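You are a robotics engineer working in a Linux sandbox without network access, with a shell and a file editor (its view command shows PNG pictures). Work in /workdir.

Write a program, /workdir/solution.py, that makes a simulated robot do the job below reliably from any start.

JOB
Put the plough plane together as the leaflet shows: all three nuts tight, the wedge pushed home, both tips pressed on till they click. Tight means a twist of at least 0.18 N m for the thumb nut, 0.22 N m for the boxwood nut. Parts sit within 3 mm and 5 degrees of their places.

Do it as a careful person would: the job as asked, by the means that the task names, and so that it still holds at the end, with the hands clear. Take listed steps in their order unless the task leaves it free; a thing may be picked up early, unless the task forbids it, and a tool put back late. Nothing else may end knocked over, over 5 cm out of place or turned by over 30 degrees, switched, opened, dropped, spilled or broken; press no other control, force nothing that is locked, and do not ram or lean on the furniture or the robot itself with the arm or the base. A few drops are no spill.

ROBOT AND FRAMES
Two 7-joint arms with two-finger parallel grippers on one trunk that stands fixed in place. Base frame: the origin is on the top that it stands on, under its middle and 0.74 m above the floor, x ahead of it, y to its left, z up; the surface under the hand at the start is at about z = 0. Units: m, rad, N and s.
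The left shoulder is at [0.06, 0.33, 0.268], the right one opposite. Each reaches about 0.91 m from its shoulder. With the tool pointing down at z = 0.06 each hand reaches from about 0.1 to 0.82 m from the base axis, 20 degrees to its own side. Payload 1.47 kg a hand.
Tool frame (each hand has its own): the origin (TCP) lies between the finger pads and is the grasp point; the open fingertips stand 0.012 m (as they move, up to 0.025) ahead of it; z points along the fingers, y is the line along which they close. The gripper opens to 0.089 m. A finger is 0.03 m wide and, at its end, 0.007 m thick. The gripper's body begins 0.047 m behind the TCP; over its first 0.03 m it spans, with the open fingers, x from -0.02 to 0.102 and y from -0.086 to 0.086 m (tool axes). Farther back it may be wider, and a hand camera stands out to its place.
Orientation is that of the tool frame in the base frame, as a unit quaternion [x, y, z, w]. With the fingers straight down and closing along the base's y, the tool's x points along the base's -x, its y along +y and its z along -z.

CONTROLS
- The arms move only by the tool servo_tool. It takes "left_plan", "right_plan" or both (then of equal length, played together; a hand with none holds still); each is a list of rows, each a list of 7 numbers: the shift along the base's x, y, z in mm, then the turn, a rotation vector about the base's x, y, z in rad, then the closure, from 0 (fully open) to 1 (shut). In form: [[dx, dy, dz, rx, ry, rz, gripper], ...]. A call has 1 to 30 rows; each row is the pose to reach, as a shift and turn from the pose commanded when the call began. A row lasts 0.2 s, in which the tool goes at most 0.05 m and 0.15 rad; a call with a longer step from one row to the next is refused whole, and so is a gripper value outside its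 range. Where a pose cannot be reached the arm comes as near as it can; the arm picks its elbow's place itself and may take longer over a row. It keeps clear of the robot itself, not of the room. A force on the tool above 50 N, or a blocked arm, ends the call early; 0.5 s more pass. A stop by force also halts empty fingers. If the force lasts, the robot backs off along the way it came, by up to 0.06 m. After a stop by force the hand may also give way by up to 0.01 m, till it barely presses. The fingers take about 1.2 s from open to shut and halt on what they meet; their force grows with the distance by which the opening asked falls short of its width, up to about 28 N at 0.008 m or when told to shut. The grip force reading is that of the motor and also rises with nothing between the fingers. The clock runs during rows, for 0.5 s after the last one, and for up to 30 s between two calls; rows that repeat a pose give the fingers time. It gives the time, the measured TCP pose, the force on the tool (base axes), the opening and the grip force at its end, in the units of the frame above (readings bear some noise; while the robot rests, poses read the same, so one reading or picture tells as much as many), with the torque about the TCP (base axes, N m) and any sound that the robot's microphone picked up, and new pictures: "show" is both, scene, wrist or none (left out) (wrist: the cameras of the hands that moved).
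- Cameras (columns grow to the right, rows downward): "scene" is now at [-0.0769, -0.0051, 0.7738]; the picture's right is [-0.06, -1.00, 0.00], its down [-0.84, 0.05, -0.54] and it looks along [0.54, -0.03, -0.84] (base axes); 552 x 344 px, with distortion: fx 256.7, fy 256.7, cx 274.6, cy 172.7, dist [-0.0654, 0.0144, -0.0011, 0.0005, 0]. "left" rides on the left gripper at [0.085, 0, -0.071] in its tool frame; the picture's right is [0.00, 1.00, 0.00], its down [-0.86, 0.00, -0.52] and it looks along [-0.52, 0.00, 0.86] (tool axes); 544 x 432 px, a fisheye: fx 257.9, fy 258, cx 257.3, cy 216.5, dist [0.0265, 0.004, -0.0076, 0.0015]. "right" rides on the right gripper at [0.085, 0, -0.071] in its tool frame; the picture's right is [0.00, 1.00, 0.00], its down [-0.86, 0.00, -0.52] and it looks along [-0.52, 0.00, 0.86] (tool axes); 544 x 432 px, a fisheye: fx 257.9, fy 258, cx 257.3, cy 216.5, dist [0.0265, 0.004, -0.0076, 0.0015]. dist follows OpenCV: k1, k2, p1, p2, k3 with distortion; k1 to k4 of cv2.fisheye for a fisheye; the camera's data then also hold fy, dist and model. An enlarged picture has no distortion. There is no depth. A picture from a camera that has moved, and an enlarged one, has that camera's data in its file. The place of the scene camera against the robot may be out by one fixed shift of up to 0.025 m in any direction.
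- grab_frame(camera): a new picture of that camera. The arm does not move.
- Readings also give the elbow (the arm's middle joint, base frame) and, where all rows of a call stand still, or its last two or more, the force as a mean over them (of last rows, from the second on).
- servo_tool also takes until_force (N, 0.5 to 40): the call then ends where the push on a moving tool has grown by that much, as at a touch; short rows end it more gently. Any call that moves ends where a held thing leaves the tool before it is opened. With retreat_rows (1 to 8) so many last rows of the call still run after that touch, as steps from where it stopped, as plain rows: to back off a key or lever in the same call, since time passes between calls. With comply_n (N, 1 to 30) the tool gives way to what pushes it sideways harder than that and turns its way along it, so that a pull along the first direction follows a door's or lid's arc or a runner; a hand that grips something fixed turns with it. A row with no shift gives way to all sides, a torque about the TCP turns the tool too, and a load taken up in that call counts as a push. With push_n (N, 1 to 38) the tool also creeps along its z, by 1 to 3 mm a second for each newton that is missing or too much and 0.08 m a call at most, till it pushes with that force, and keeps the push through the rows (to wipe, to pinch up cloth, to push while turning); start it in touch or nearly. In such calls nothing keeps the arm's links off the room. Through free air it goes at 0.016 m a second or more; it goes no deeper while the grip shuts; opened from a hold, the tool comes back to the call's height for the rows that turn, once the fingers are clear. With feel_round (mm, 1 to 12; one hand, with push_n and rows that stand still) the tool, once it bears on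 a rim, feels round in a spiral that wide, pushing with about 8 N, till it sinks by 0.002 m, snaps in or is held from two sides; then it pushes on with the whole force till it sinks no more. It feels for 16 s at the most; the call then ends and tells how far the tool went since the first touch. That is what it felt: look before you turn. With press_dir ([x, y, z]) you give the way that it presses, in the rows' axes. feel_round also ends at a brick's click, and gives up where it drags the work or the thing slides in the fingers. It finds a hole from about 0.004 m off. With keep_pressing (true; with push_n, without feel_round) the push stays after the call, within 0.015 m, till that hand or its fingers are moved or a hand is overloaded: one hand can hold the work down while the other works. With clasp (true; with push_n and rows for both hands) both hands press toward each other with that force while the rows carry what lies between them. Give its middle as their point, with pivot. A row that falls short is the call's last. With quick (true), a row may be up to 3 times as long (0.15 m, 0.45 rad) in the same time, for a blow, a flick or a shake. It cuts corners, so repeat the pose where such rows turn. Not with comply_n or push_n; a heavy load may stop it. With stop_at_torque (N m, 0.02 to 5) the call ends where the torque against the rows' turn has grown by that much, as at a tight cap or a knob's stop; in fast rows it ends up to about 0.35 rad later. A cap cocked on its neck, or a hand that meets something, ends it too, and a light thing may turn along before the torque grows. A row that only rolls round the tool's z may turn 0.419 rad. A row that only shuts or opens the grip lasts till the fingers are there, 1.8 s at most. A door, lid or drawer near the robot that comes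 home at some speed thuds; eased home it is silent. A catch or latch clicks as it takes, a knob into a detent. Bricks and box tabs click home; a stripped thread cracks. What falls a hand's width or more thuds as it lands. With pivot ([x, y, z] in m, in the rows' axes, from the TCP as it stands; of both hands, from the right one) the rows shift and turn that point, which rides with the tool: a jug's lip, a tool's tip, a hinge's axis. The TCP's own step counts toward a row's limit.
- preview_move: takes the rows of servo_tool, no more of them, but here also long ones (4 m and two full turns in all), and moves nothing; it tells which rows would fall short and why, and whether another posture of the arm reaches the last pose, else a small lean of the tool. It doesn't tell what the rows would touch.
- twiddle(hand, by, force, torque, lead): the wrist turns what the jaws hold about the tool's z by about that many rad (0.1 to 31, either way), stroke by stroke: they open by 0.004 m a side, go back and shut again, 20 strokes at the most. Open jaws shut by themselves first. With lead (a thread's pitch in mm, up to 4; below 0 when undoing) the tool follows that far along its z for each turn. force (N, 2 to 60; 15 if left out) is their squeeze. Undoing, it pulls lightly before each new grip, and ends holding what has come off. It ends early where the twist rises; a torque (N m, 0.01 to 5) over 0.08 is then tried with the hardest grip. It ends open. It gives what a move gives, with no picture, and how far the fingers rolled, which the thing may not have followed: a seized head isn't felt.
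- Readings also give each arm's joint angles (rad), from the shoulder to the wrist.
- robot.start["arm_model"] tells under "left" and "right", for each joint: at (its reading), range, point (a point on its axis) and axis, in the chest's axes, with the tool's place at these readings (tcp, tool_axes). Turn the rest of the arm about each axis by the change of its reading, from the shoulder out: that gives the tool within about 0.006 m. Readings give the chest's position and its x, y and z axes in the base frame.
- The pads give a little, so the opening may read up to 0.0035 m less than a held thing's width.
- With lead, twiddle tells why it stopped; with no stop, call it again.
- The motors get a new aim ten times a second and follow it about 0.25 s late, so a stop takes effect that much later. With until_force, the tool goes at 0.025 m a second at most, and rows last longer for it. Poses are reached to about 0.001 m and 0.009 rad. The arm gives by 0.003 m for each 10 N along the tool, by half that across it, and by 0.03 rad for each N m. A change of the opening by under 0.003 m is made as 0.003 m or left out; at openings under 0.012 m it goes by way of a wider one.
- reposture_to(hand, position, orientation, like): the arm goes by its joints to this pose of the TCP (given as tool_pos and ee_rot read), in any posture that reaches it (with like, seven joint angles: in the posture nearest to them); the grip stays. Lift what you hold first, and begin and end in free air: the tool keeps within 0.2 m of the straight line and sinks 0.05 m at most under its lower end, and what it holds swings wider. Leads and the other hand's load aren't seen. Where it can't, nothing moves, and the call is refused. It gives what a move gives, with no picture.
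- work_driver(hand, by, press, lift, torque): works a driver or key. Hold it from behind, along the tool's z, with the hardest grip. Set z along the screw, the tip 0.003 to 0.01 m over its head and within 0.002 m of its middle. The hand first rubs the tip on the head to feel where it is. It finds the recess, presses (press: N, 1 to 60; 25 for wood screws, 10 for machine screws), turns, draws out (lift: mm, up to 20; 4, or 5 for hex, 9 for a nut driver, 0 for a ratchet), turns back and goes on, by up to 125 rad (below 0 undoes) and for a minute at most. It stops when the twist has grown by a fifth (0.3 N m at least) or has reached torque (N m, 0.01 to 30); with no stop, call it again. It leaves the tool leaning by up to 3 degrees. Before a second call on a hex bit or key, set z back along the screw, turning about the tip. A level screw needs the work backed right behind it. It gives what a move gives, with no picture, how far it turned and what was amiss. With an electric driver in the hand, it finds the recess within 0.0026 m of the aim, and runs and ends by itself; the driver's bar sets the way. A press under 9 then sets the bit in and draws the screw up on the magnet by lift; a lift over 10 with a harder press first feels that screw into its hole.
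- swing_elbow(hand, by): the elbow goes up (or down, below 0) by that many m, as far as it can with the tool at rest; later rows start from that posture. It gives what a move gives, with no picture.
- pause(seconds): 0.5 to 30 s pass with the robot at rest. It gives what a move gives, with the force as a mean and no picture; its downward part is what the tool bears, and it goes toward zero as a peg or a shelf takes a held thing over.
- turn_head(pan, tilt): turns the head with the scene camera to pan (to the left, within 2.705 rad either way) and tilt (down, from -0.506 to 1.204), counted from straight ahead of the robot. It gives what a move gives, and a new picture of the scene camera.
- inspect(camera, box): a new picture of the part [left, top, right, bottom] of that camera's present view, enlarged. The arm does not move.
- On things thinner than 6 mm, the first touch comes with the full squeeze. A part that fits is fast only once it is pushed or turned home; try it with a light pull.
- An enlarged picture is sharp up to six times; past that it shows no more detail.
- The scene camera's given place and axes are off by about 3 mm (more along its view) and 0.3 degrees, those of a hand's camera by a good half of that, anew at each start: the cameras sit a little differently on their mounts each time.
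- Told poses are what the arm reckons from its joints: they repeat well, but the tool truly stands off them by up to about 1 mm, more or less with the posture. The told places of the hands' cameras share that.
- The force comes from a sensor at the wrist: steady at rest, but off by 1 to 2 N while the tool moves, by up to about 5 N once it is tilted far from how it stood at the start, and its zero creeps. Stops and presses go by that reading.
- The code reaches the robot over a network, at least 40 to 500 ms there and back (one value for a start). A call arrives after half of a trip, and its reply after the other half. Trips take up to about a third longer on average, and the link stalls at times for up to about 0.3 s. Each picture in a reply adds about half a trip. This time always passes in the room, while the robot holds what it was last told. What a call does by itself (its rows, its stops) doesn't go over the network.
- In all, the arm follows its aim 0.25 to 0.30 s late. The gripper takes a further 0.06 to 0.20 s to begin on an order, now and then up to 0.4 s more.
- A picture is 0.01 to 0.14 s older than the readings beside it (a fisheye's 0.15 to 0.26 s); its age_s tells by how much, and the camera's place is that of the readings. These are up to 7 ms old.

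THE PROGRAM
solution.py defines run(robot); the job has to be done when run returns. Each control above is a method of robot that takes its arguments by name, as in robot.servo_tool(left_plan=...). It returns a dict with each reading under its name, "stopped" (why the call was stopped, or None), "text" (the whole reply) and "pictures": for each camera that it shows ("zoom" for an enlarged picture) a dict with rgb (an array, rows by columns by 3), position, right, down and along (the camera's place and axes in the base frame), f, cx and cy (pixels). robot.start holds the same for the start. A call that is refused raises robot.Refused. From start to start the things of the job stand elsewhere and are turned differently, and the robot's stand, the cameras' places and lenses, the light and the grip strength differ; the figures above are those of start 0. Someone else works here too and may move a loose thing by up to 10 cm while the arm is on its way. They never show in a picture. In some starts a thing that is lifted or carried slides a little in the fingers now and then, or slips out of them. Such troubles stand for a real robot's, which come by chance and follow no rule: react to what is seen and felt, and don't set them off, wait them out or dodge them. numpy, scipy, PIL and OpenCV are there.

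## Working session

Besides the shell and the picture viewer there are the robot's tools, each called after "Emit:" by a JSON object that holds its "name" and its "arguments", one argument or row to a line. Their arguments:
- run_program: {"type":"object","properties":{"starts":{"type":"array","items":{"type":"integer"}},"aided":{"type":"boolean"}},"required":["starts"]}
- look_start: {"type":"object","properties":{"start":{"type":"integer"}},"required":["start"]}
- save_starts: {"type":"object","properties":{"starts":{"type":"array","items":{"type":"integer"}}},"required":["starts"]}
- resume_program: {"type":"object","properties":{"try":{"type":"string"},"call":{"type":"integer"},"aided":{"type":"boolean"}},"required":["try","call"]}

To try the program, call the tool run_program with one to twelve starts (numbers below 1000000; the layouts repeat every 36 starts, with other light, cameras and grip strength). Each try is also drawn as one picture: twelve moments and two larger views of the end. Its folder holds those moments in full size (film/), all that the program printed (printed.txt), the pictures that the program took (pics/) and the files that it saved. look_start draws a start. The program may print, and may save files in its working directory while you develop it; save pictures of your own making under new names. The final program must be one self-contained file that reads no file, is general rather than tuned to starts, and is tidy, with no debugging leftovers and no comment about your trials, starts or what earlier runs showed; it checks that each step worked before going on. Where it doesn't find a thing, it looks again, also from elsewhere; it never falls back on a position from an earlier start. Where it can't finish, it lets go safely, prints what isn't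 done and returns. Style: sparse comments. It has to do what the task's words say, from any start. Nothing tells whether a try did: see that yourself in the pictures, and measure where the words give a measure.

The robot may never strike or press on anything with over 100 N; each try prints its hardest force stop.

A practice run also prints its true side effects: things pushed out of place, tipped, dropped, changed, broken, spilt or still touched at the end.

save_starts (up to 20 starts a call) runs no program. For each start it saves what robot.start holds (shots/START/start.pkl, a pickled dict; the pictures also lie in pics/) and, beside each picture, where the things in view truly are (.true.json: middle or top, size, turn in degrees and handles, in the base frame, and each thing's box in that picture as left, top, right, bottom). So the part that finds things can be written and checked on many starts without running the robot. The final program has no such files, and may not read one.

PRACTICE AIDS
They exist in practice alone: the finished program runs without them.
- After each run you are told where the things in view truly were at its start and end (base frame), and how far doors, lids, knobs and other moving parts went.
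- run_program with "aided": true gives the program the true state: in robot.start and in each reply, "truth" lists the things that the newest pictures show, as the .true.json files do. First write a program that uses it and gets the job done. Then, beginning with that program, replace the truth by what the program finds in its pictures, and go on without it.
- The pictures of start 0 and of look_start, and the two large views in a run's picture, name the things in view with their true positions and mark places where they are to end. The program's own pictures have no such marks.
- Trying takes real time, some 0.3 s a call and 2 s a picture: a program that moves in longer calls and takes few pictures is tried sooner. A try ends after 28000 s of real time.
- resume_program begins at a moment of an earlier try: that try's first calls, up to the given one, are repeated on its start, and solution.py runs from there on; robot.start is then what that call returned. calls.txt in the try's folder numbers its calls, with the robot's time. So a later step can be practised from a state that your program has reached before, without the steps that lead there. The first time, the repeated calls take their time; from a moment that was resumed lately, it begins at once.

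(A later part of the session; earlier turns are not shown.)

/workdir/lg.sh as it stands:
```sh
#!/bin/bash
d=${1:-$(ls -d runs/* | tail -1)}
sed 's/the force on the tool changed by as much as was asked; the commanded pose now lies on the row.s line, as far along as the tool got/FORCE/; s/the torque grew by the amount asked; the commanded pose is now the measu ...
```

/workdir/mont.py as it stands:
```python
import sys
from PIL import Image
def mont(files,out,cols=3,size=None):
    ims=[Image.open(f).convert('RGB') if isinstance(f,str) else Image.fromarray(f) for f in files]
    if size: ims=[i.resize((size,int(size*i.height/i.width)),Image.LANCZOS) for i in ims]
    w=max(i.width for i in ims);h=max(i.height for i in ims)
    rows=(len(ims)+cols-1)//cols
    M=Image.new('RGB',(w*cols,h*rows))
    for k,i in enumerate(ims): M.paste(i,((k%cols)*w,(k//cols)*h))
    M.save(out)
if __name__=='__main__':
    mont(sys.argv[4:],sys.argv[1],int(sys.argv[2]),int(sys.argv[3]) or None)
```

```bash
cd /workdir; for s in 81 89 108 74 101 107; do echo == $s; ./lg.sh runs/028_start$s | awk '/checkpoint 9 /,/checkpoint 10 /' | grep -E "^held|z-free|^ ?\[\[|^ \[|^feel|pushed|^gap|FAILED" | grep -v "\-2.50 -2.00 -1.50"| cut -c1-150 | head -12; done
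```

```text
== 81
held [-0.00  0.48  0.94] 0.36 0.85 free [ 0.77 -0.04  2.17] [-0.16  2.74  0.18] 0.85
  z-free [0.38 0.30 1.38] 0.85
 [ 6.15  6.54  7.88  8.08 10.00 10.00 10.00 10.00 10.00 10.00 10.00]
 [-2.95 -2.55 -2.05 -1.75 -0.45 -0.05  0.35  0.65  1.25  1.75  2.25]]
feel 0 in by 10.0
FAILED the wedge sticks ['enter_wedge:1795']
held [-0.35  1.55 -0.00] 3.02 0.81 free [ 0.97 -0.02  2.79] [0.33 3.53 0.13] 0.86
  z-free [0.17 0.19 0.76] 0.86
feel 0 in by 10.0
pushed to -2.47
  z-free [-0.02 -0.00 -0.09] 0.86
gap wedge [-2.23 -0.07 -0.02] 0.95 [wedge truth-seen [-0.72  0.73  0.57] tilt 1] [stock truth-seen [-0.47  0.59  0.34] tilt 0]
== 89
held [-1.64  0.54 -3.53] 0.08 0.88 free [ 0.06 -0.05  1.14] [-0.09  2.05 -0.05] 0.82
  z-free [-0.81 -0.75  2.50] 0.74
 [ 6.80  7.40  7.20  7.60  7.60  7.60  7.40 10.00 10.00 10.00 10.00]
 [-2.33 -2.13 -1.43 -1.23 -0.83  0.47  0.67  1.17  1.47  2.07  2.57]]
feel 0 in by 7.6
feel 1 in by 7.8
feel 2 in by 10.0
pushed to -9.83
  z-free [-0.26 -0.12  1.75] 0.84
gap wedge [-1.48 -0.60 -0.01] 0.84 [wedge truth-seen [-7.22  2.02  6.15] tilt 0] [stock truth-seen [-3.48  5.69  5.83] tilt 0]
== 108
held [0.34 1.46 0.58] 1.18 0.77 free [-0.11 -0.06 -0.66] [-0.46 -1.28 -0.07] 0.8
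  z-free [ 0.02  0.01 -0.04] 0.79
 [ 6.25  6.25  6.44  6.62  6.06  6.63  6.81  6.81  7.20  7.00  7.80]
 [-3.06 -2.26 -1.96 -0.86 -1.26 -0.06  0.04  0.34  1.24  1.34  2.44]]
feel 0 in by 10.0
FAILED the wedge sticks ['enter_wedge:1795']
held [-0.19  0.72  0.35] 0.96 0.84 free [-0.40  0.15 -2.28] [ 0.50 -3.91 -0.24] 0.83
  z-free [ 0.16  0.09 -0.42] 0.82
feel 0 in by 4.0
feel 1 in by 4.0
feel 2 in by 4.38
feel 3 in by 4.0
== 74
held [0.35 0.45 0.55] 0.8 0.8 free [ 0.36 -0.27  2.31] [-1.47  3.43  0.15] 0.79
  z-free [-0.15 -0.17 -0.55] 0.79
 [ 5.38  5.19  5.58  5.77  5.38  6.54  6.35  6.35 10.00 10.00 10.00]
 [-2.40 -1.70 -1.00 -0.60 -0.30  0.70  0.70  1.50  1.60  1.60  2.30]]
feel 0 in by 6.92
feel 1 in by 6.54
feel 2 in by 10.0
pushed to -2.84
  z-free [0.05 0.03 0.41] 0.84
gap wedge [-2.45 -0.01  0.01] 0.94 [wedge truth-seen [0.16 0.25 0.11] tilt 0] [stock truth-seen [-0.43 -0.34  0.25] tilt 0]
== 101
held [ 0.78 -0.06  0.50] -0.14 0.87 free [ 0.69 -0.11  2.13] [-0.51  2.78  0.13] 0.85
  z-free [0.08 0.08 0.39] 0.81
 [ 2.69  3.08  3.08  3.08 10.00 10.00 10.00 10.00 10.00 10.00 10.00]
 [-2.90 -2.20 -1.90 -1.50 -0.50  0.00  0.30  0.50  1.20  1.90  2.30]]
feel 0 in by 4.42
feel 1 in by 4.04
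feel 2 in by 10.0
pushed to -1.01
  z-free [0.01 0.00 0.07] 0.84
gap wedge [-2.06 -0.13 -0.01] 0.92 [wedge truth-seen [ 0.54 -0.68  0.30] tilt 1] [stock truth-seen [-0.66 -1.45  0.11] tilt 0]
== 107
held [ 0.50  0.29 -0.13] 0.42 0.93 free [ 0.09 -0.11  0.53] [-0.59  0.97 -0.02] 0.91
  z-free [ 0.06  0.56 -1.91] 0.82
 [ 5.00  4.81  5.58 10.00 10.00 10.00 10.00 10.00 10.00 10.00 10.00]
 [-2.66 -1.96 -1.76 -1.36 -0.56 -0.46 -0.16  0.74  1.24  1.54  2.24]]
feel 0 in by 5.96
feel 1 in by 6.15
feel 2 in by 10.0
FAILED the wedge sticks ['enter_wedge:1795']
held [-0.19  0.53  0.16] 0.26 0.88 free [0.04 0.09 0.27] [ 0.62  0.44 -0.03] 0.89
  z-free [ 0.15  0.25 -0.86] 0.82
feel 0 in by 10.0
pushed to -0.42
```

```bash
cd /workdir && ./lg.sh runs/028_start107 | awk '/checkpoint 10 /,0' | cut -c1-150 | sed 's/ r[0-9]* servo//; s/T\[[^]]*\]//' | head -52
```

```text
checkpoint 10 after call 124
== pick arm tip [ 0.44 -0.04  0.00] [((0.0), 'right', (0, 0)), ((0.17), 'right', (0, 0))]
  #125 t215.4 right=16 p[0.4353,-0.0432,0.0721] F[0.3,-0.2,0.0]  w0.0 g22.2
  #126 t216.6 right=1 p[0.4354,-0.0425,0.0726] F[0.2,-0.3,0.3]  w0.0228 g0.0
look arm tip [2.90 1.45 0.00] 0.0 0.94 tilt 0.0 [arm t truth-seen [ 0.98 -0.73  0.50] tilt 0]
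  #128 t219.1 right=6 until_force=6 p[0.4383,-0.0401,0.0403] F[0.2,-0.5,1.0]  w0.0228 g0.0 stopped in row 6 (right hand): 
FAILED the fingers met something beside the arm tip ['pick:1553', 'take:1408']
  #129 t220.2 right=1 p[0.4384,-0.0414,0.0406] F[0.1,-0.1,0.1]  w0.0288 g0.1
  #130 t221.2 right=2 p[0.4374,-0.0415,0.0855] F[0.0,0.0,0.2]  w0.0288 g0.0
== pick arm tip [ 0.44 -0.04  0.00] [((0.23), 'right', (0.15, 0)), ((0.23), 'right', (0.15, 0))]
  #131 t224.1 right=3 p[0.4345,-0.0445,0.0737] F[0.2,-0.1,0.4]  w0.0288 g0.1
  #132 t225.1 right=1 p[0.4344,-0.0444,0.0737] F[0.1,0.1,0.3]  w0.0228 g0.1
look arm tip [-0.21 -0.10  0.00] -0.0 0.95 tilt 0.0 [arm t truth-seen [ 1.18 -0.63  0.50] tilt 0]
  #134 t227.9 right=6 until_force=6 p[0.438,-0.0419,0.0278] F[0.1,-0.1,0.2]  w0.0228 g0.0
  #135 t229.3 right=1 p[0.4378,-0.0417,0.0278] F[0.0,-0.1,0.2]  w0.0156 g28.0
  #136 t231.6 right=7 p[0.4393,0.0348,0.1652] F[0.0,0.0,0.2]  w0.0156 g27.5
held [-1.19  0.05 -0.05] 0.0 0.87 free [ 0.11 -0.02  0.39] [-0.13 -1.05 -0.02] 0.86
target [-0.41  0.29  0.00] -0.0 0.66
  z-free [1.27 1.28 3.51] 0.72
  #138 t233.2 right=2 p[0.4387,0.0351,0.1452] F[0.3,-0.1,0.5]  w0.0156 g28.0
  #139 t235.6 right=9 until_force=13 p[0.4385,0.0347,0.132] F[-0.1,-0.8,-0.2]  w0.0156 g27.3 heard: snap stopped in row 9
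tip at [ 0.06 -1.16 -1.50]
  #140 t237.2 right=1 p[0.4385,0.0348,0.1327] F[0.3,0.1,0.3]  w0.0237 g0.1
  #141 t238.0 right=1 p[0.4377,0.0353,0.1683] F[0.3,-0.1,0.1]  w0.0237 g0.0
target [0.54 0.88 0.00] -0.0 0.71
  z-free [ 0.58  0.60 -2.14] 0.53
gap arm tip [ 0.10 -0.10  3.37] 0.73 [arm t truth-seen [-0.51 -1.15 -3.87] tilt 0] 
  #143 t239.3 right=1 p[0.4378,0.0353,0.1681] F[0.3,-0.1,0.2]  w0.0237 g0.0
  #144 t240.7 right=1 p[0.4378,0.0353,0.168] F[0.4,-0.1,0.2]  w0.0 g22.5
  #145 t241.7 right=2 p[0.4394,0.0365,0.163] F[-0.2,-0.2,0.3]  w0.0 g22.4
  #146 t244.4 right=13 until_force=32 p[0.4404,0.0369,0.1458] F[-0.4,-0.9,2.4]  w0.0 g22.0 stopped in row 11 (right hand)
pressed to [ 0.99 -0.35 -0.46]
  #147 t245.3 right=1 p[0.4398,0.0355,0.1725] F[0.2,-0.2,0.2]  w0.0 g22.9
target [1.51 0.74 0.00] -0.0 0.59
  z-free [-0.13 -0.17  4.31] 0.67
gap arm tip [ 0.09 -0.09  4.53] 0.72 [arm t truth-seen [-2.01 -1.91 -5.03] tilt 0] 
  #149 t246.6 right=1 p[0.44,0.0357,0.1727] F[0.2,-0.2,0.3]  w0.0 g22.5
  #150 t247.4 right=1 p[0.44,0.0357,0.1727] F[0.1,-0.2,0.3]  w0.0 g22.9
  #151 t248.3 right=1 p[0.4406,0.0378,0.1649] F[0.1,-0.3,0.0]  w0.0 g22.2
  #152 t251.2 right=14 until_force=36 p[0.4417,0.0378,0.1457] F[-0.6,-1.0,2.4]  w0.0 g21.6 stopped in row 12 (right hand)
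pressed to [ 0.78 -0.20 -0.56]
  #153 t252.1 right=1 p[0.4409,0.0375,0.1746] F[0.2,0.0,0.6]  w0.0 g22.6
target [-0.76  0.37  0.00] -0.0 0.72
  z-free [ 0.73  0.74 -1.94] 0.46
gap arm tip [ 0.11 -0.11  3.76] 0.73 [arm t truth-seen [-1.27 -2.26 -4.26] tilt 0] 
  #155 t253.3 right=1 p[0.4407,0.0375,0.1744] F[0.1,0.1,0.3]  w0.0 g22.3
  #156 t254.1 right=1 p[0.4408,0.0375,0.1744] F[0.1,0.1,0.4]  w0.0 g22.9
  #157 t255.1 right=2 p[0.4401,0.0373,0.1637] F[0.0,0.2,0.4]  w0.0 g22.7
  #158 t258.1 right=15 until_force=40 p[0.4406,0.0378,0.1457] F[-1.0,-1.4,3.0]  w0.0 g21.9 stopped in row 12 (right hand):
pressed to [ 0.44 -0.56 -0.56]
  #159 t259.0 right=1 p[0.4398,0.0372,0.1727] F[0.3,0.0,-0.2]  w0.0 g23.0
target [ 1.85  1.17 -0.00] 0.0 0.47
```

```bash
cd /workdir && for s in 81 89 108 101; do echo == $s; ./lg.sh runs/028_start$s | awk '/checkpoint 10 /,0' | grep -E -A0 "^held|^target|until_force=(13|32)|^tip at|^gap|TRUTH" | sed 's/ r[0-9]* servo//; s/T\[[^]]*\]//; s/free.*//; s/stopped in row/st/; s/hand.*//' | cut -c1-120 | head -${N:-15}; done
```

```text
== 81
held [-0.78 -0.08 -0.99] 0.0 0.88 
target [ 0.75 -1.40  0.00] -0.0 0.67
--
    TRUTH new arm tip [564.00 -37.00 120.00] yaw -121.0 tilt 22
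  #139 t278.7 left=9 until_force=13 p[0.5632,-0.0367,0.1383] F[0.1,-0.1,-0.1]  w0.0152 g27.4 st 9 (left 
tip at [ 2.03 -0.67  4.33]
--
target [-0.15  0.97  0.00] -0.0 0.55
--
gap arm tip [0.09 0.15 3.22] 0.49 [arm t truth-seen [ 2.79 -2.12  0.28] tilt 20] 
--
    TRUTH new arm tip [565.00 -39.00 116.00] yaw -124.0 tilt 41
  #146 t288.9 left=13 until_force=32 p[0.5657,-0.0395,0.1507] F[-0.5,0.1,2.7]  w0.0 g21.9 st 12 (left 
--
    TRUTH new arm tip [ 630.00 -110.00   61.00] yaw -138.0 tilt 106
== 89
held [-4.34  0.35 -4.57] 0.0 0.79 
target [ 2.53  2.97 -0.00] 0.0 0.77
--
    TRUTH new arm tip [446.00  43.00 116.00] yaw -8.0 tilt 39
  #171 t394.9 right=9 until_force=13 p[0.4426,0.0397,0.1347] F[0.3,0.4,12.0]  w0.0151 g19.5
tip at [ 1.42  3.82 -2.83]
    TRUTH new arm tip [498.00 150.00  11.00] yaw 173.0 tilt 131
--
    TRUTH new arm tip [492.00 163.00   9.00] yaw 161.0 tilt 180
--
target [ 0.08  0.26 -0.00] 0.0 0.68
--
gap arm tip [ 0.97 -0.96  2.30] 0.1 [arm t truth-seen [  53.05  130.69 -106.80] tilt 180] 
--
target [-0.18 -0.03 -0.00] 0.0 0.61
== 108
held [-0.91 -0.01 -0.91] -0.0 0.76 
target [ 1.21 -0.46  0.00] 0.0 0.63
--
  #203 t417.4 left=9 until_force=13 p[0.4503,0.0284,0.1397] F[-0.2,0.3,0.2]  w0.0154 g28.2 st 7 (left 
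tip at [ 0.70 -0.53  5.81]
--
target [ 1.82 -1.08  0.00] -0.0 0.58
--
gap arm tip [-0.29 -0.52  4.35] 0.38 [arm t truth-seen [ 0.17  0.67 -0.85] tilt 16] 
--
target [0.17 0.09 0.00] 0.0 0.54
--
gap arm tip [-0.03 -0.06 -0.71] 0.34 [arm t truth-seen [-0.26  0.12  4.21] tilt 16] 
--
target [ 2.53  2.54 -0.00] 0.0 0.36
== 101
held [-1.88  0.21 -1.09] -0.0 0.83 
target [ 2.08 -1.48  0.00] -0.0 0.66
--
    TRUTH new arm tip [564.00 -38.00 120.00] yaw -170.0 tilt 15
  #142 t272.9 left=9 until_force=13 p[0.5677,-0.0414,0.1389] F[-0.4,0.1,0.4]  w0.0157 g27.7 st 8 (left 
tip at [ 1.11 -0.36  4.83]
--
target [ 3.39 -2.81 -0.00] 0.0 0.33
--
gap arm tip [0.29 0.49 1.54] 0.37 [arm t truth-seen [3.41 0.38 2.96] tilt 24] 
--
target [ 1.17 -0.86  0.00] -0.0 0.6
--
gap arm tip [0.02 0.03 0.84] 0.43 [arm t truth-seen [1.97 0.78 3.66] tilt 24] 
--
```

```bash
cd /workdir && f(){ ls runs/028_start$1/o*_$2.jpg | awk -F'/o' -v n=$3 '{ if (substr($2,1,3)+0>=n) print }' | head -1; }; python3 mont.py /tmp/m.png 3 480 $(f 81 bring 130) $(f 101 bring 135) $(f 89 bring 165) $(f 107 bring 135) $(f 107 gap 140) $(f 107 gap 146)
```

```text
(no output)
```

View /tmp/m.png

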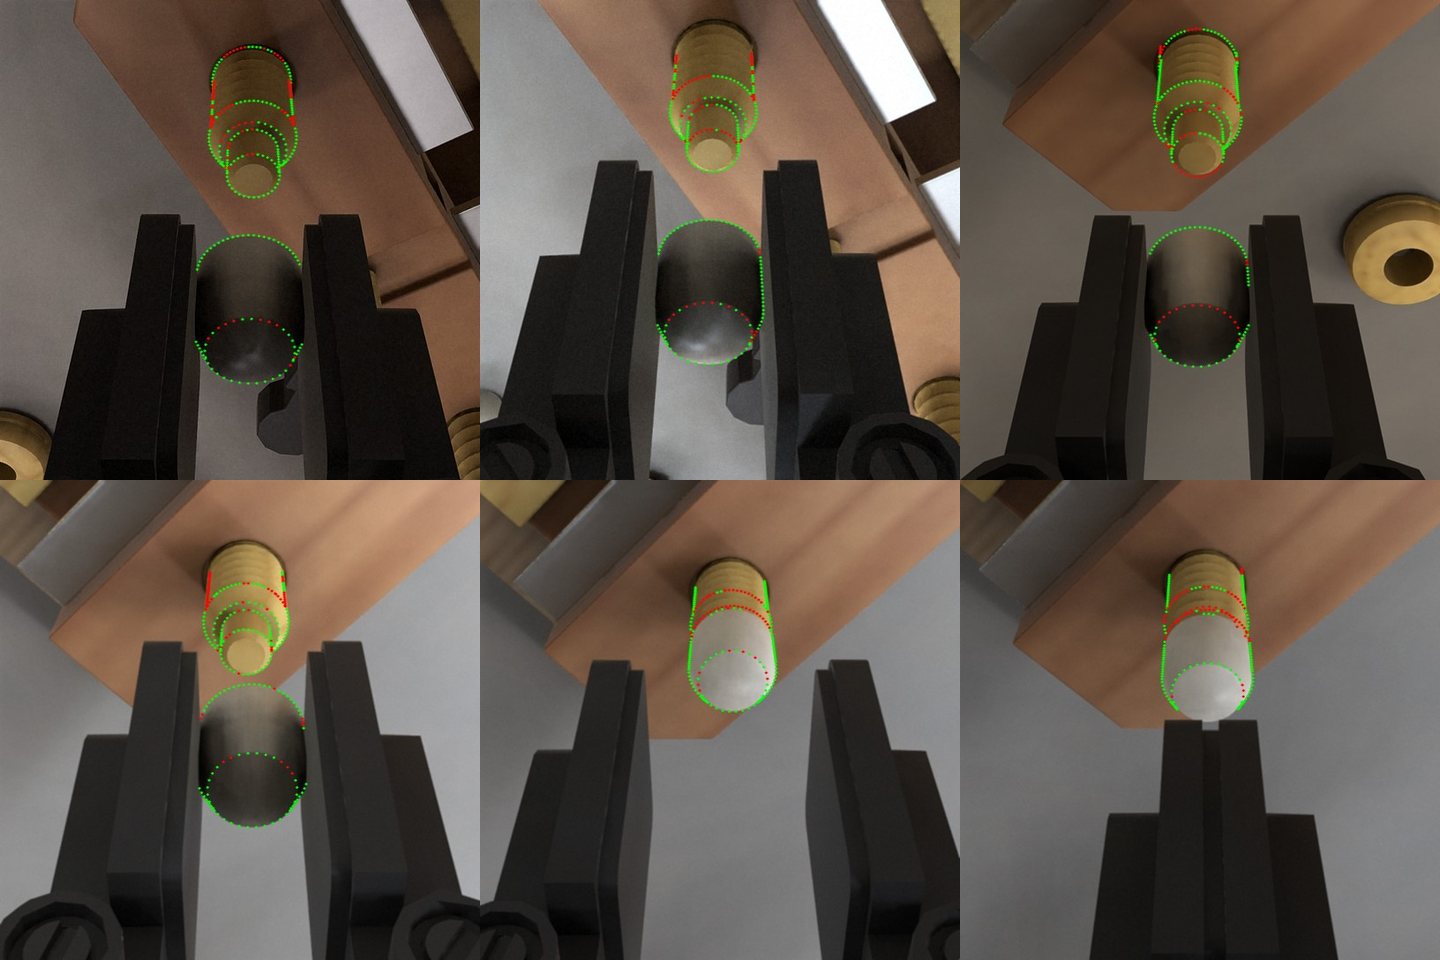

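```bash
cd /workdir && grep -H "^calib" runs/02[78]_*/log.txt | sed 's/runs.02._start//; s/.log.txt:calib//' | tr '\n' ';'; echo; for s in 81 108 107; do ./lg.sh runs/028_start$s | grep -B4 "wedge sticks" | head -4 | sed 's/ r[0-9]* servo//; s/stopped in row/st/; s/hand.*//' | cut -c1-140; done;  ./lg.sh runs/028_start89 | grep -E "^fence|^held|^target|^gap|^look|FAILED|^lift" | head -20 | cut -c1-150; ./lg.sh runs/028_start101 | grep -A3 "^feel 2 in by 10" | sed 's/ r[0-9]* servo//' | cut -c1-140
```

```text
73 left [-0.00 -1.42 -0.94] 0.97;73 right [-0.58 -0.00 -1.35] 1.0;79 left [ 1.80  1.98 -2.42] 0.97;85 left [-0.45  0.72 -1.96] 0.86;85 right [ 0.99 -3.01 -0.22] 0.97;91 left [-0.60  0.34 -1.68] 0.97;91 right [-0.88  0.55  2.41] 0.99;101 left [-0.45  1.76 -1.19] 0.99;101 right [-1.06  1.01 -0.67] 0.99;107 left [-0.10  0.40 -2.20] 0.95;107 right [-1.55 -1.18 -1.34] 0.99;108 right [ 1.18  0.61 -1.12] 0.97;108 left [-1.34 -2.32  0.88] 0.96;74 left [ 1.36  0.49 -3.31] 0.94;74 right [-0.80 -1.80  1.17] 0.97;81 right [-0.36 -2.22 -1.01] 0.97;81 left [-0.07 -1.01  2.40] 0.95;82 right [-0.66  2.23 -0.69] 0.97;82 left [-0.26 -1.94  0.78] 0.94;89 left [ 2.24 -0.69 -1.54] 0.96;89 right [5.22 0.22 3.02] 0.55;89 right [5.46 0.30 2.46] 0.54;89 right [ 5.40  0.23 -0.43] 0.55;89 right [5.31 0.23 2.56] 0.55;89 right [ 5.19 -0.07  2.05] 0.55;89 right [5.27 0.09 0.74] 0.55;89 right [5.15 0.12 1.63] 0.54;96 right [-0.44  0.09 -3.79] 0.95;96 left [-1.29  0.51 -0.10] 0.95;
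  #113 t235.4 left=1 p[0.416,0.056,0.0844] F[0.0,0.1,-0.4] T[-0.02,0.0,-0.01] w0.0208 g27.5
  #114 t237.4 left=6 until_force=3 p[0.4255,0.046,0.0839] F[-0.8,2.5,-0.2] T[0.04,0.04,0.06] w0.0208 g27.2
feel 0 in by 10.0
  #115 t238.8 left=7 until_force=6 p[0.4277,0.0451,0.0833] F[0.4,1.0,-0.3] T[0.02,-0.01,0.06] w0.0208 g27.9 st 3 (left 
  #105 t239.2 right=1 p[0.5866,-0.0615,0.085] F[0.1,-0.5,0.1] T[0.07,0.0,0.0] w0.0208 g28.1
  #106 t241.2 right=5 until_force=3 p[0.5781,-0.0519,0.0857] F[1.4,-2.7,0.4] T[-0.03,0.04,0.07] w0.0208 g27.4
feel 0 in by 10.0
  #107 t242.8 right=7 until_force=6 p[0.577,-0.0512,0.0858] F[-0.4,-1.5,0.1] T[0.06,0.01,0.08] w0.0208 g27.8 st 3 (right 
  #107 t186.8 right=1 p[0.585,-0.06,0.0865] F[0.2,0.1,0.0] T[-0.02,0.02,0.0] w0.0207 g27.8
  #108 t188.7 right=6 until_force=3 p[0.575,-0.0482,0.0871] F[0.2,-0.1,0.0] T[0.0,0.02,0.0] w0.0207 g27.7
feel 2 in by 10.0
  #109 t190.0 right=7 until_force=6 p[0.5727,-0.0467,0.0872] F[0.9,-0.8,0.1] T[-0.01,0.02,0.0] w0.0207 g28.1 st 4 (right 
fence [ 0.50  0.03 -0.01] [(array([ 0.50,  0.04, -0.00]), (0.59)), (array([ 0.50,  0.03, -0.00]), (0.72))]
look spacer collar [-3.09 -1.92 -0.00] -0.0 0.64 tilt 0.0 [space truth-seen [1.07 3.13 0.00] tilt 0]
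fence [-6.79 -4.07 -0.00] 0.39 0.61
held [-1.89  0.28 -3.64] 0.0 0.74 free [-0.04 -0.03 -0.03] [-0.23 -0.09 -0.00] 0.73
target [2.24 1.19 0.00] 0.0 0.76
lift 0.0 short by [0.78 2.62 1.61]
lift 0.0 short by [0.98 2.72 1.11]
target [ 0.83  0.65 -0.00] -0.0 0.69
gap spacer collar [ 0.15 -0.15  1.81] 0.45 [space truth-seen [ 1.43  3.27 -1.81] tilt 0] 
look spacer collar [-6.97  0.99  0.00] -0.0 0.81 tilt 0.0 [space truth-seen [ 5.50  1.68 -0.00] tilt 0]
look spacer collar [ 5.10 -1.03 -0.00] -0.0 0.71 tilt 0.0 [space truth-seen [-0.83  4.12  0.00] tilt 0]
held [-2.25  0.51 -3.44] -0.0 0.76 free [-0.25 -0.01 -0.29] [-0.09 -0.96 -0.01] 0.73
target [ 1.80  0.93 -0.00] -0.0 0.71
lift 0.0 short by [-0.63  1.19 -2.33]
target [ 0.53  0.28 -0.00] -0.0 0.71
gap spacer collar [ 0.04 -0.08  2.10] 0.41 [space truth-seen [ 1.29  2.19 -2.10] tilt 0] 
target [-0.33 -0.19 -0.00] -0.0 0.71
gap spacer collar [ 0.01 -0.02  2.03] 0.47 [space truth-seen [ 1.65  2.32 -2.03] tilt 0] 
target [ 0.87  0.46 -0.00] -0.0 0.75
gap spacer collar [ 0.07 -0.12  3.25] 0.36 [space truth-seen [ 1.72  1.97 -3.25] tilt 0] 
feel 2 in by 10.0
  #124 t243.6 left=7 until_force=6 p[0.4449,0.0174,0.0856] F[-1.0,-0.1,-0.4] T[-0.05,-0.05,-0.05] w0.0209 g27.8
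  #125 t245.3 left=1 p[0.4448,0.0174,0.0856] F[-0.6,0.3,0.0] T[-0.04,-0.08,-0.01] w0.0268 g0.0
  #126 t246.2 left=1 p[0.4454,0.0169,0.1076] F[-0.6,0.2,0.1] T[-0.03,-0.1,-0.01] w0.0268 g0.1
```

```bash
cd /workdir && cat > lg2.sh <<'E'
#!/bin/bash
# compact log: lg2.sh run [from-call] [lines]
./lg.sh $1 | awk -v n=${2:-0} '/^  #/{c=substr($1,2)+0} c>=n' | sed 's/ r[0-9]* servo//; s/ T\[[^]]*\]//; s/stopped in row \([0-9]*\) ([a-z]* hand)/st\1/; s/until_force/uf/; s/ g[0-9.]*//; s/^  #/#/; s/  */ /g' | cut -c1-${C:-170} | head -${3:-40}
E
chmod +x lg2.sh; ./lg2.sh runs/028_start96 28 200 | grep -v "^#" | head -24; echo; ./lg2.sh runs/028_start74 100 200 | grep -v "^#" | grep -A8 "checkpoint 10"; echo; ./lg2.sh runs/028_start108 0 400 | grep -B12 -A6 "slipped out" | head -24
```

```text
fence [ 1.29 0.19 -0.00] 0.08 0.78
held [0.49 0.29 0.85] 0.0 0.74 free [-0.01 -0.02 -0.00] [-0.14 -0.05 -0.00] 0.75
target [ 0.28 0.01 -0.00] 0.0 0.84
 z-free [-0.23 0.07 -0.44] 0.81
feel 0 in by 7.0
lift 1.0 short by [0.94 1.20 1.10]
target [0.60 0.03 0.00] 0.0 0.75
 z-free [ 0.41 -0.11 0.68] 0.77
gap spacer collar [ 0.04 0.02 -0.03] 0.53 [space truth-seen [-0.70 0.67 0.03] tilt 0] 
checkpoint 1 after call 38
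== pick spacer collar [0.53 0.08 0.00] []
look boxwood nut [0.70 1.02 0.00] 0.0 0.67 tilt 0.0 [boxwo truth-seen [ 1.16 -0.82 -0.00] tilt 0]
 TRUTH new boxwood nut [358.00 -4.00 8.00] yaw 71.0 tilt 0
== pick spacer collar [0.53 0.08 0.00] []
look boxwood nut [0.09 0.18 0.00] -0.0 0.64 tilt 0.0 [boxwo truth-seen [ 1.10 -0.27 0.00] tilt 0]
== pick spacer collar [0.53 0.08 0.00] []
look boxwood nut [ 0.24 -0.20 0.00] -0.0 0.63 tilt 0.0 [boxwo truth-seen [ 0.95 -0.89 0.00] tilt 0]
== pick spacer collar [0.53 0.08 0.00] []
look boxwood nut [ 0.78 -1.07 0.00] 0.0 0.62 tilt 0.0 [boxwo truth-seen [ 1.41 -0.02 0.00] tilt 0]
== pick spacer collar [0.53 0.08 0.00] []
look boxwood nut [ 0.03 -0.26 0.00] -0.0 0.63 tilt 0.0 [boxwo truth-seen [ 1.16 -0.83 0.00] tilt 0]
== pick spacer collar [0.53 0.08 0.00] []
look boxwood nut [ 0.58 -0.52 0.00] 0.0 0.65 tilt 0.0 [boxwo truth-seen [ 0.61 -0.57 0.00] tilt 0]
== pick spacer collar [0.53 0.08 0.00] []

checkpoint 10 after call 123
== pick arm tip [0.44 0.02 0.00] [((0.76), 'left', (0, 0.006)), ((0.89), 'right', (0, -0.006))]
look arm tip [0.00 0.00 0.00] 0.0 0.0 tilt 0.0 [arm t truth-seen [ 0.45 -1.53 0.50] tilt 0]
FAILED the arm tip is not where it was ['pick:1553', 'take:1401', 'close_look:1362']
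noticed brass washer [204.97 36.58 17.00] 0.00; brass washer [150.17 36.56 17.00] 0.00; boxwood nut [111.32 206.94 -0.00] 0.79; arm tip [266.73 -75.41 -0.00] 0.78; thumb 
== pick arm tip [ 0.44 0.02 -0.00] [((0.89), 'left', (0, 0.006)), ((0.92), 'left', (0, -0.006))]
look arm tip [0.00 0.00 0.00] 0.0 0.0 tilt 0.0 [arm t truth-seen [-0.87 0.58 0.50] tilt 0]
FAILED the arm tip is not where it was ['pick:1553', 'take:1401', 'close_look:1362']
noticed brass washer [204.97 36.58 17.00] 0.00; brass washer [150.17 36.56 17.00] 0.00; boxwood nut [111.32 206.94 -0.00] 0.79; arm tip [266.73 -75.41 -0.00] 0.78; thumb 

#30 t82.6 right=3 p[0.4396,0.034,0.1528] F[0.2,0.0,-0.6] w0.0451
target [ 0.58 -0.52 0.00] 0.0 0.79
 z-free [0.51 0.50 1.08] 0.79
gap spacer collar [-0.05 0.05 1.70] 0.48 [space truth-seen [ 1.20 0.17 -1.70] tilt 0] 
checkpoint 1 after call 31
== pick spacer collar [ 0.48 -0.15 0.00] [((0.0), 'right', (0, 0)), ((0.0), 'right', (0, 0))]
#32 t92.7 right=9 p[0.4805,-0.1525,0.0739] F[0.2,-0.2,-0.1] w0.0451
look spacer collar [-1.56 2.24 0.00] -0.0 0.69 tilt 0.0 [space truth-seen [ 2.18 0.29 -0.00] tilt 0]
#34 t96.7 right=6 uf=6 p[0.479,-0.1502,0.0281] F[0.2,-0.2,0.2] w0.0451
#35 t98.3 right=1 p[0.4791,-0.1501,0.0286] F[0.5,-0.2,0.9] w0.0378
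 TRUTH new spacer collar [508.00 -88.00 6.00] yaw -16.0 tilt 0
#36 t100.8 right=9 p[0.532,-0.0265,0.1504] F[0.0,0.0,-0.4] w0.0 heard: thud st7: the held thing left the tool; the commanded pose is now the measured one
FAILED the part slipped out of the fingers ['slide_on:1688', 'bring:1605', 'go:1244', 'travel:915', 'follow:738', 'servo:725', 'check_hold:730']
#37 t102.9 right=1 p[0.532,-0.0265,0.1507] F[0.0,-0.1,-0.4] w0.0448
#38 t104.5 right=2 p[0.5321,-0.0274,0.2006] F[0.2,-0.5,0.0] w0.0448
noticed brass washer [695.71 -36.98 17.00] 0.00; brass washer [750.94 -37.05 17.00] 0.00; stock [ 263.91 -155.08 0.00] 0.85; wedge [141.36 98.58 0.00] 0.84; thumb nut [ 7
== pick spacer collar [ 0.51 -0.09 0.00] [((0.0), 'right', (0, 0)), ((0.01), 'right', (0, 0))]
#40 t110.4 right=6 p[0.5066,-0.0869,0.0725] F[0.1,-0.1,0.0] w0.0448
look spacer collar [ 0.08 -0.27 0.00] 0.0 0.66 tilt 0.0 [space truth-seen [ 2.18 -0.69 -0.00] tilt 0]
```

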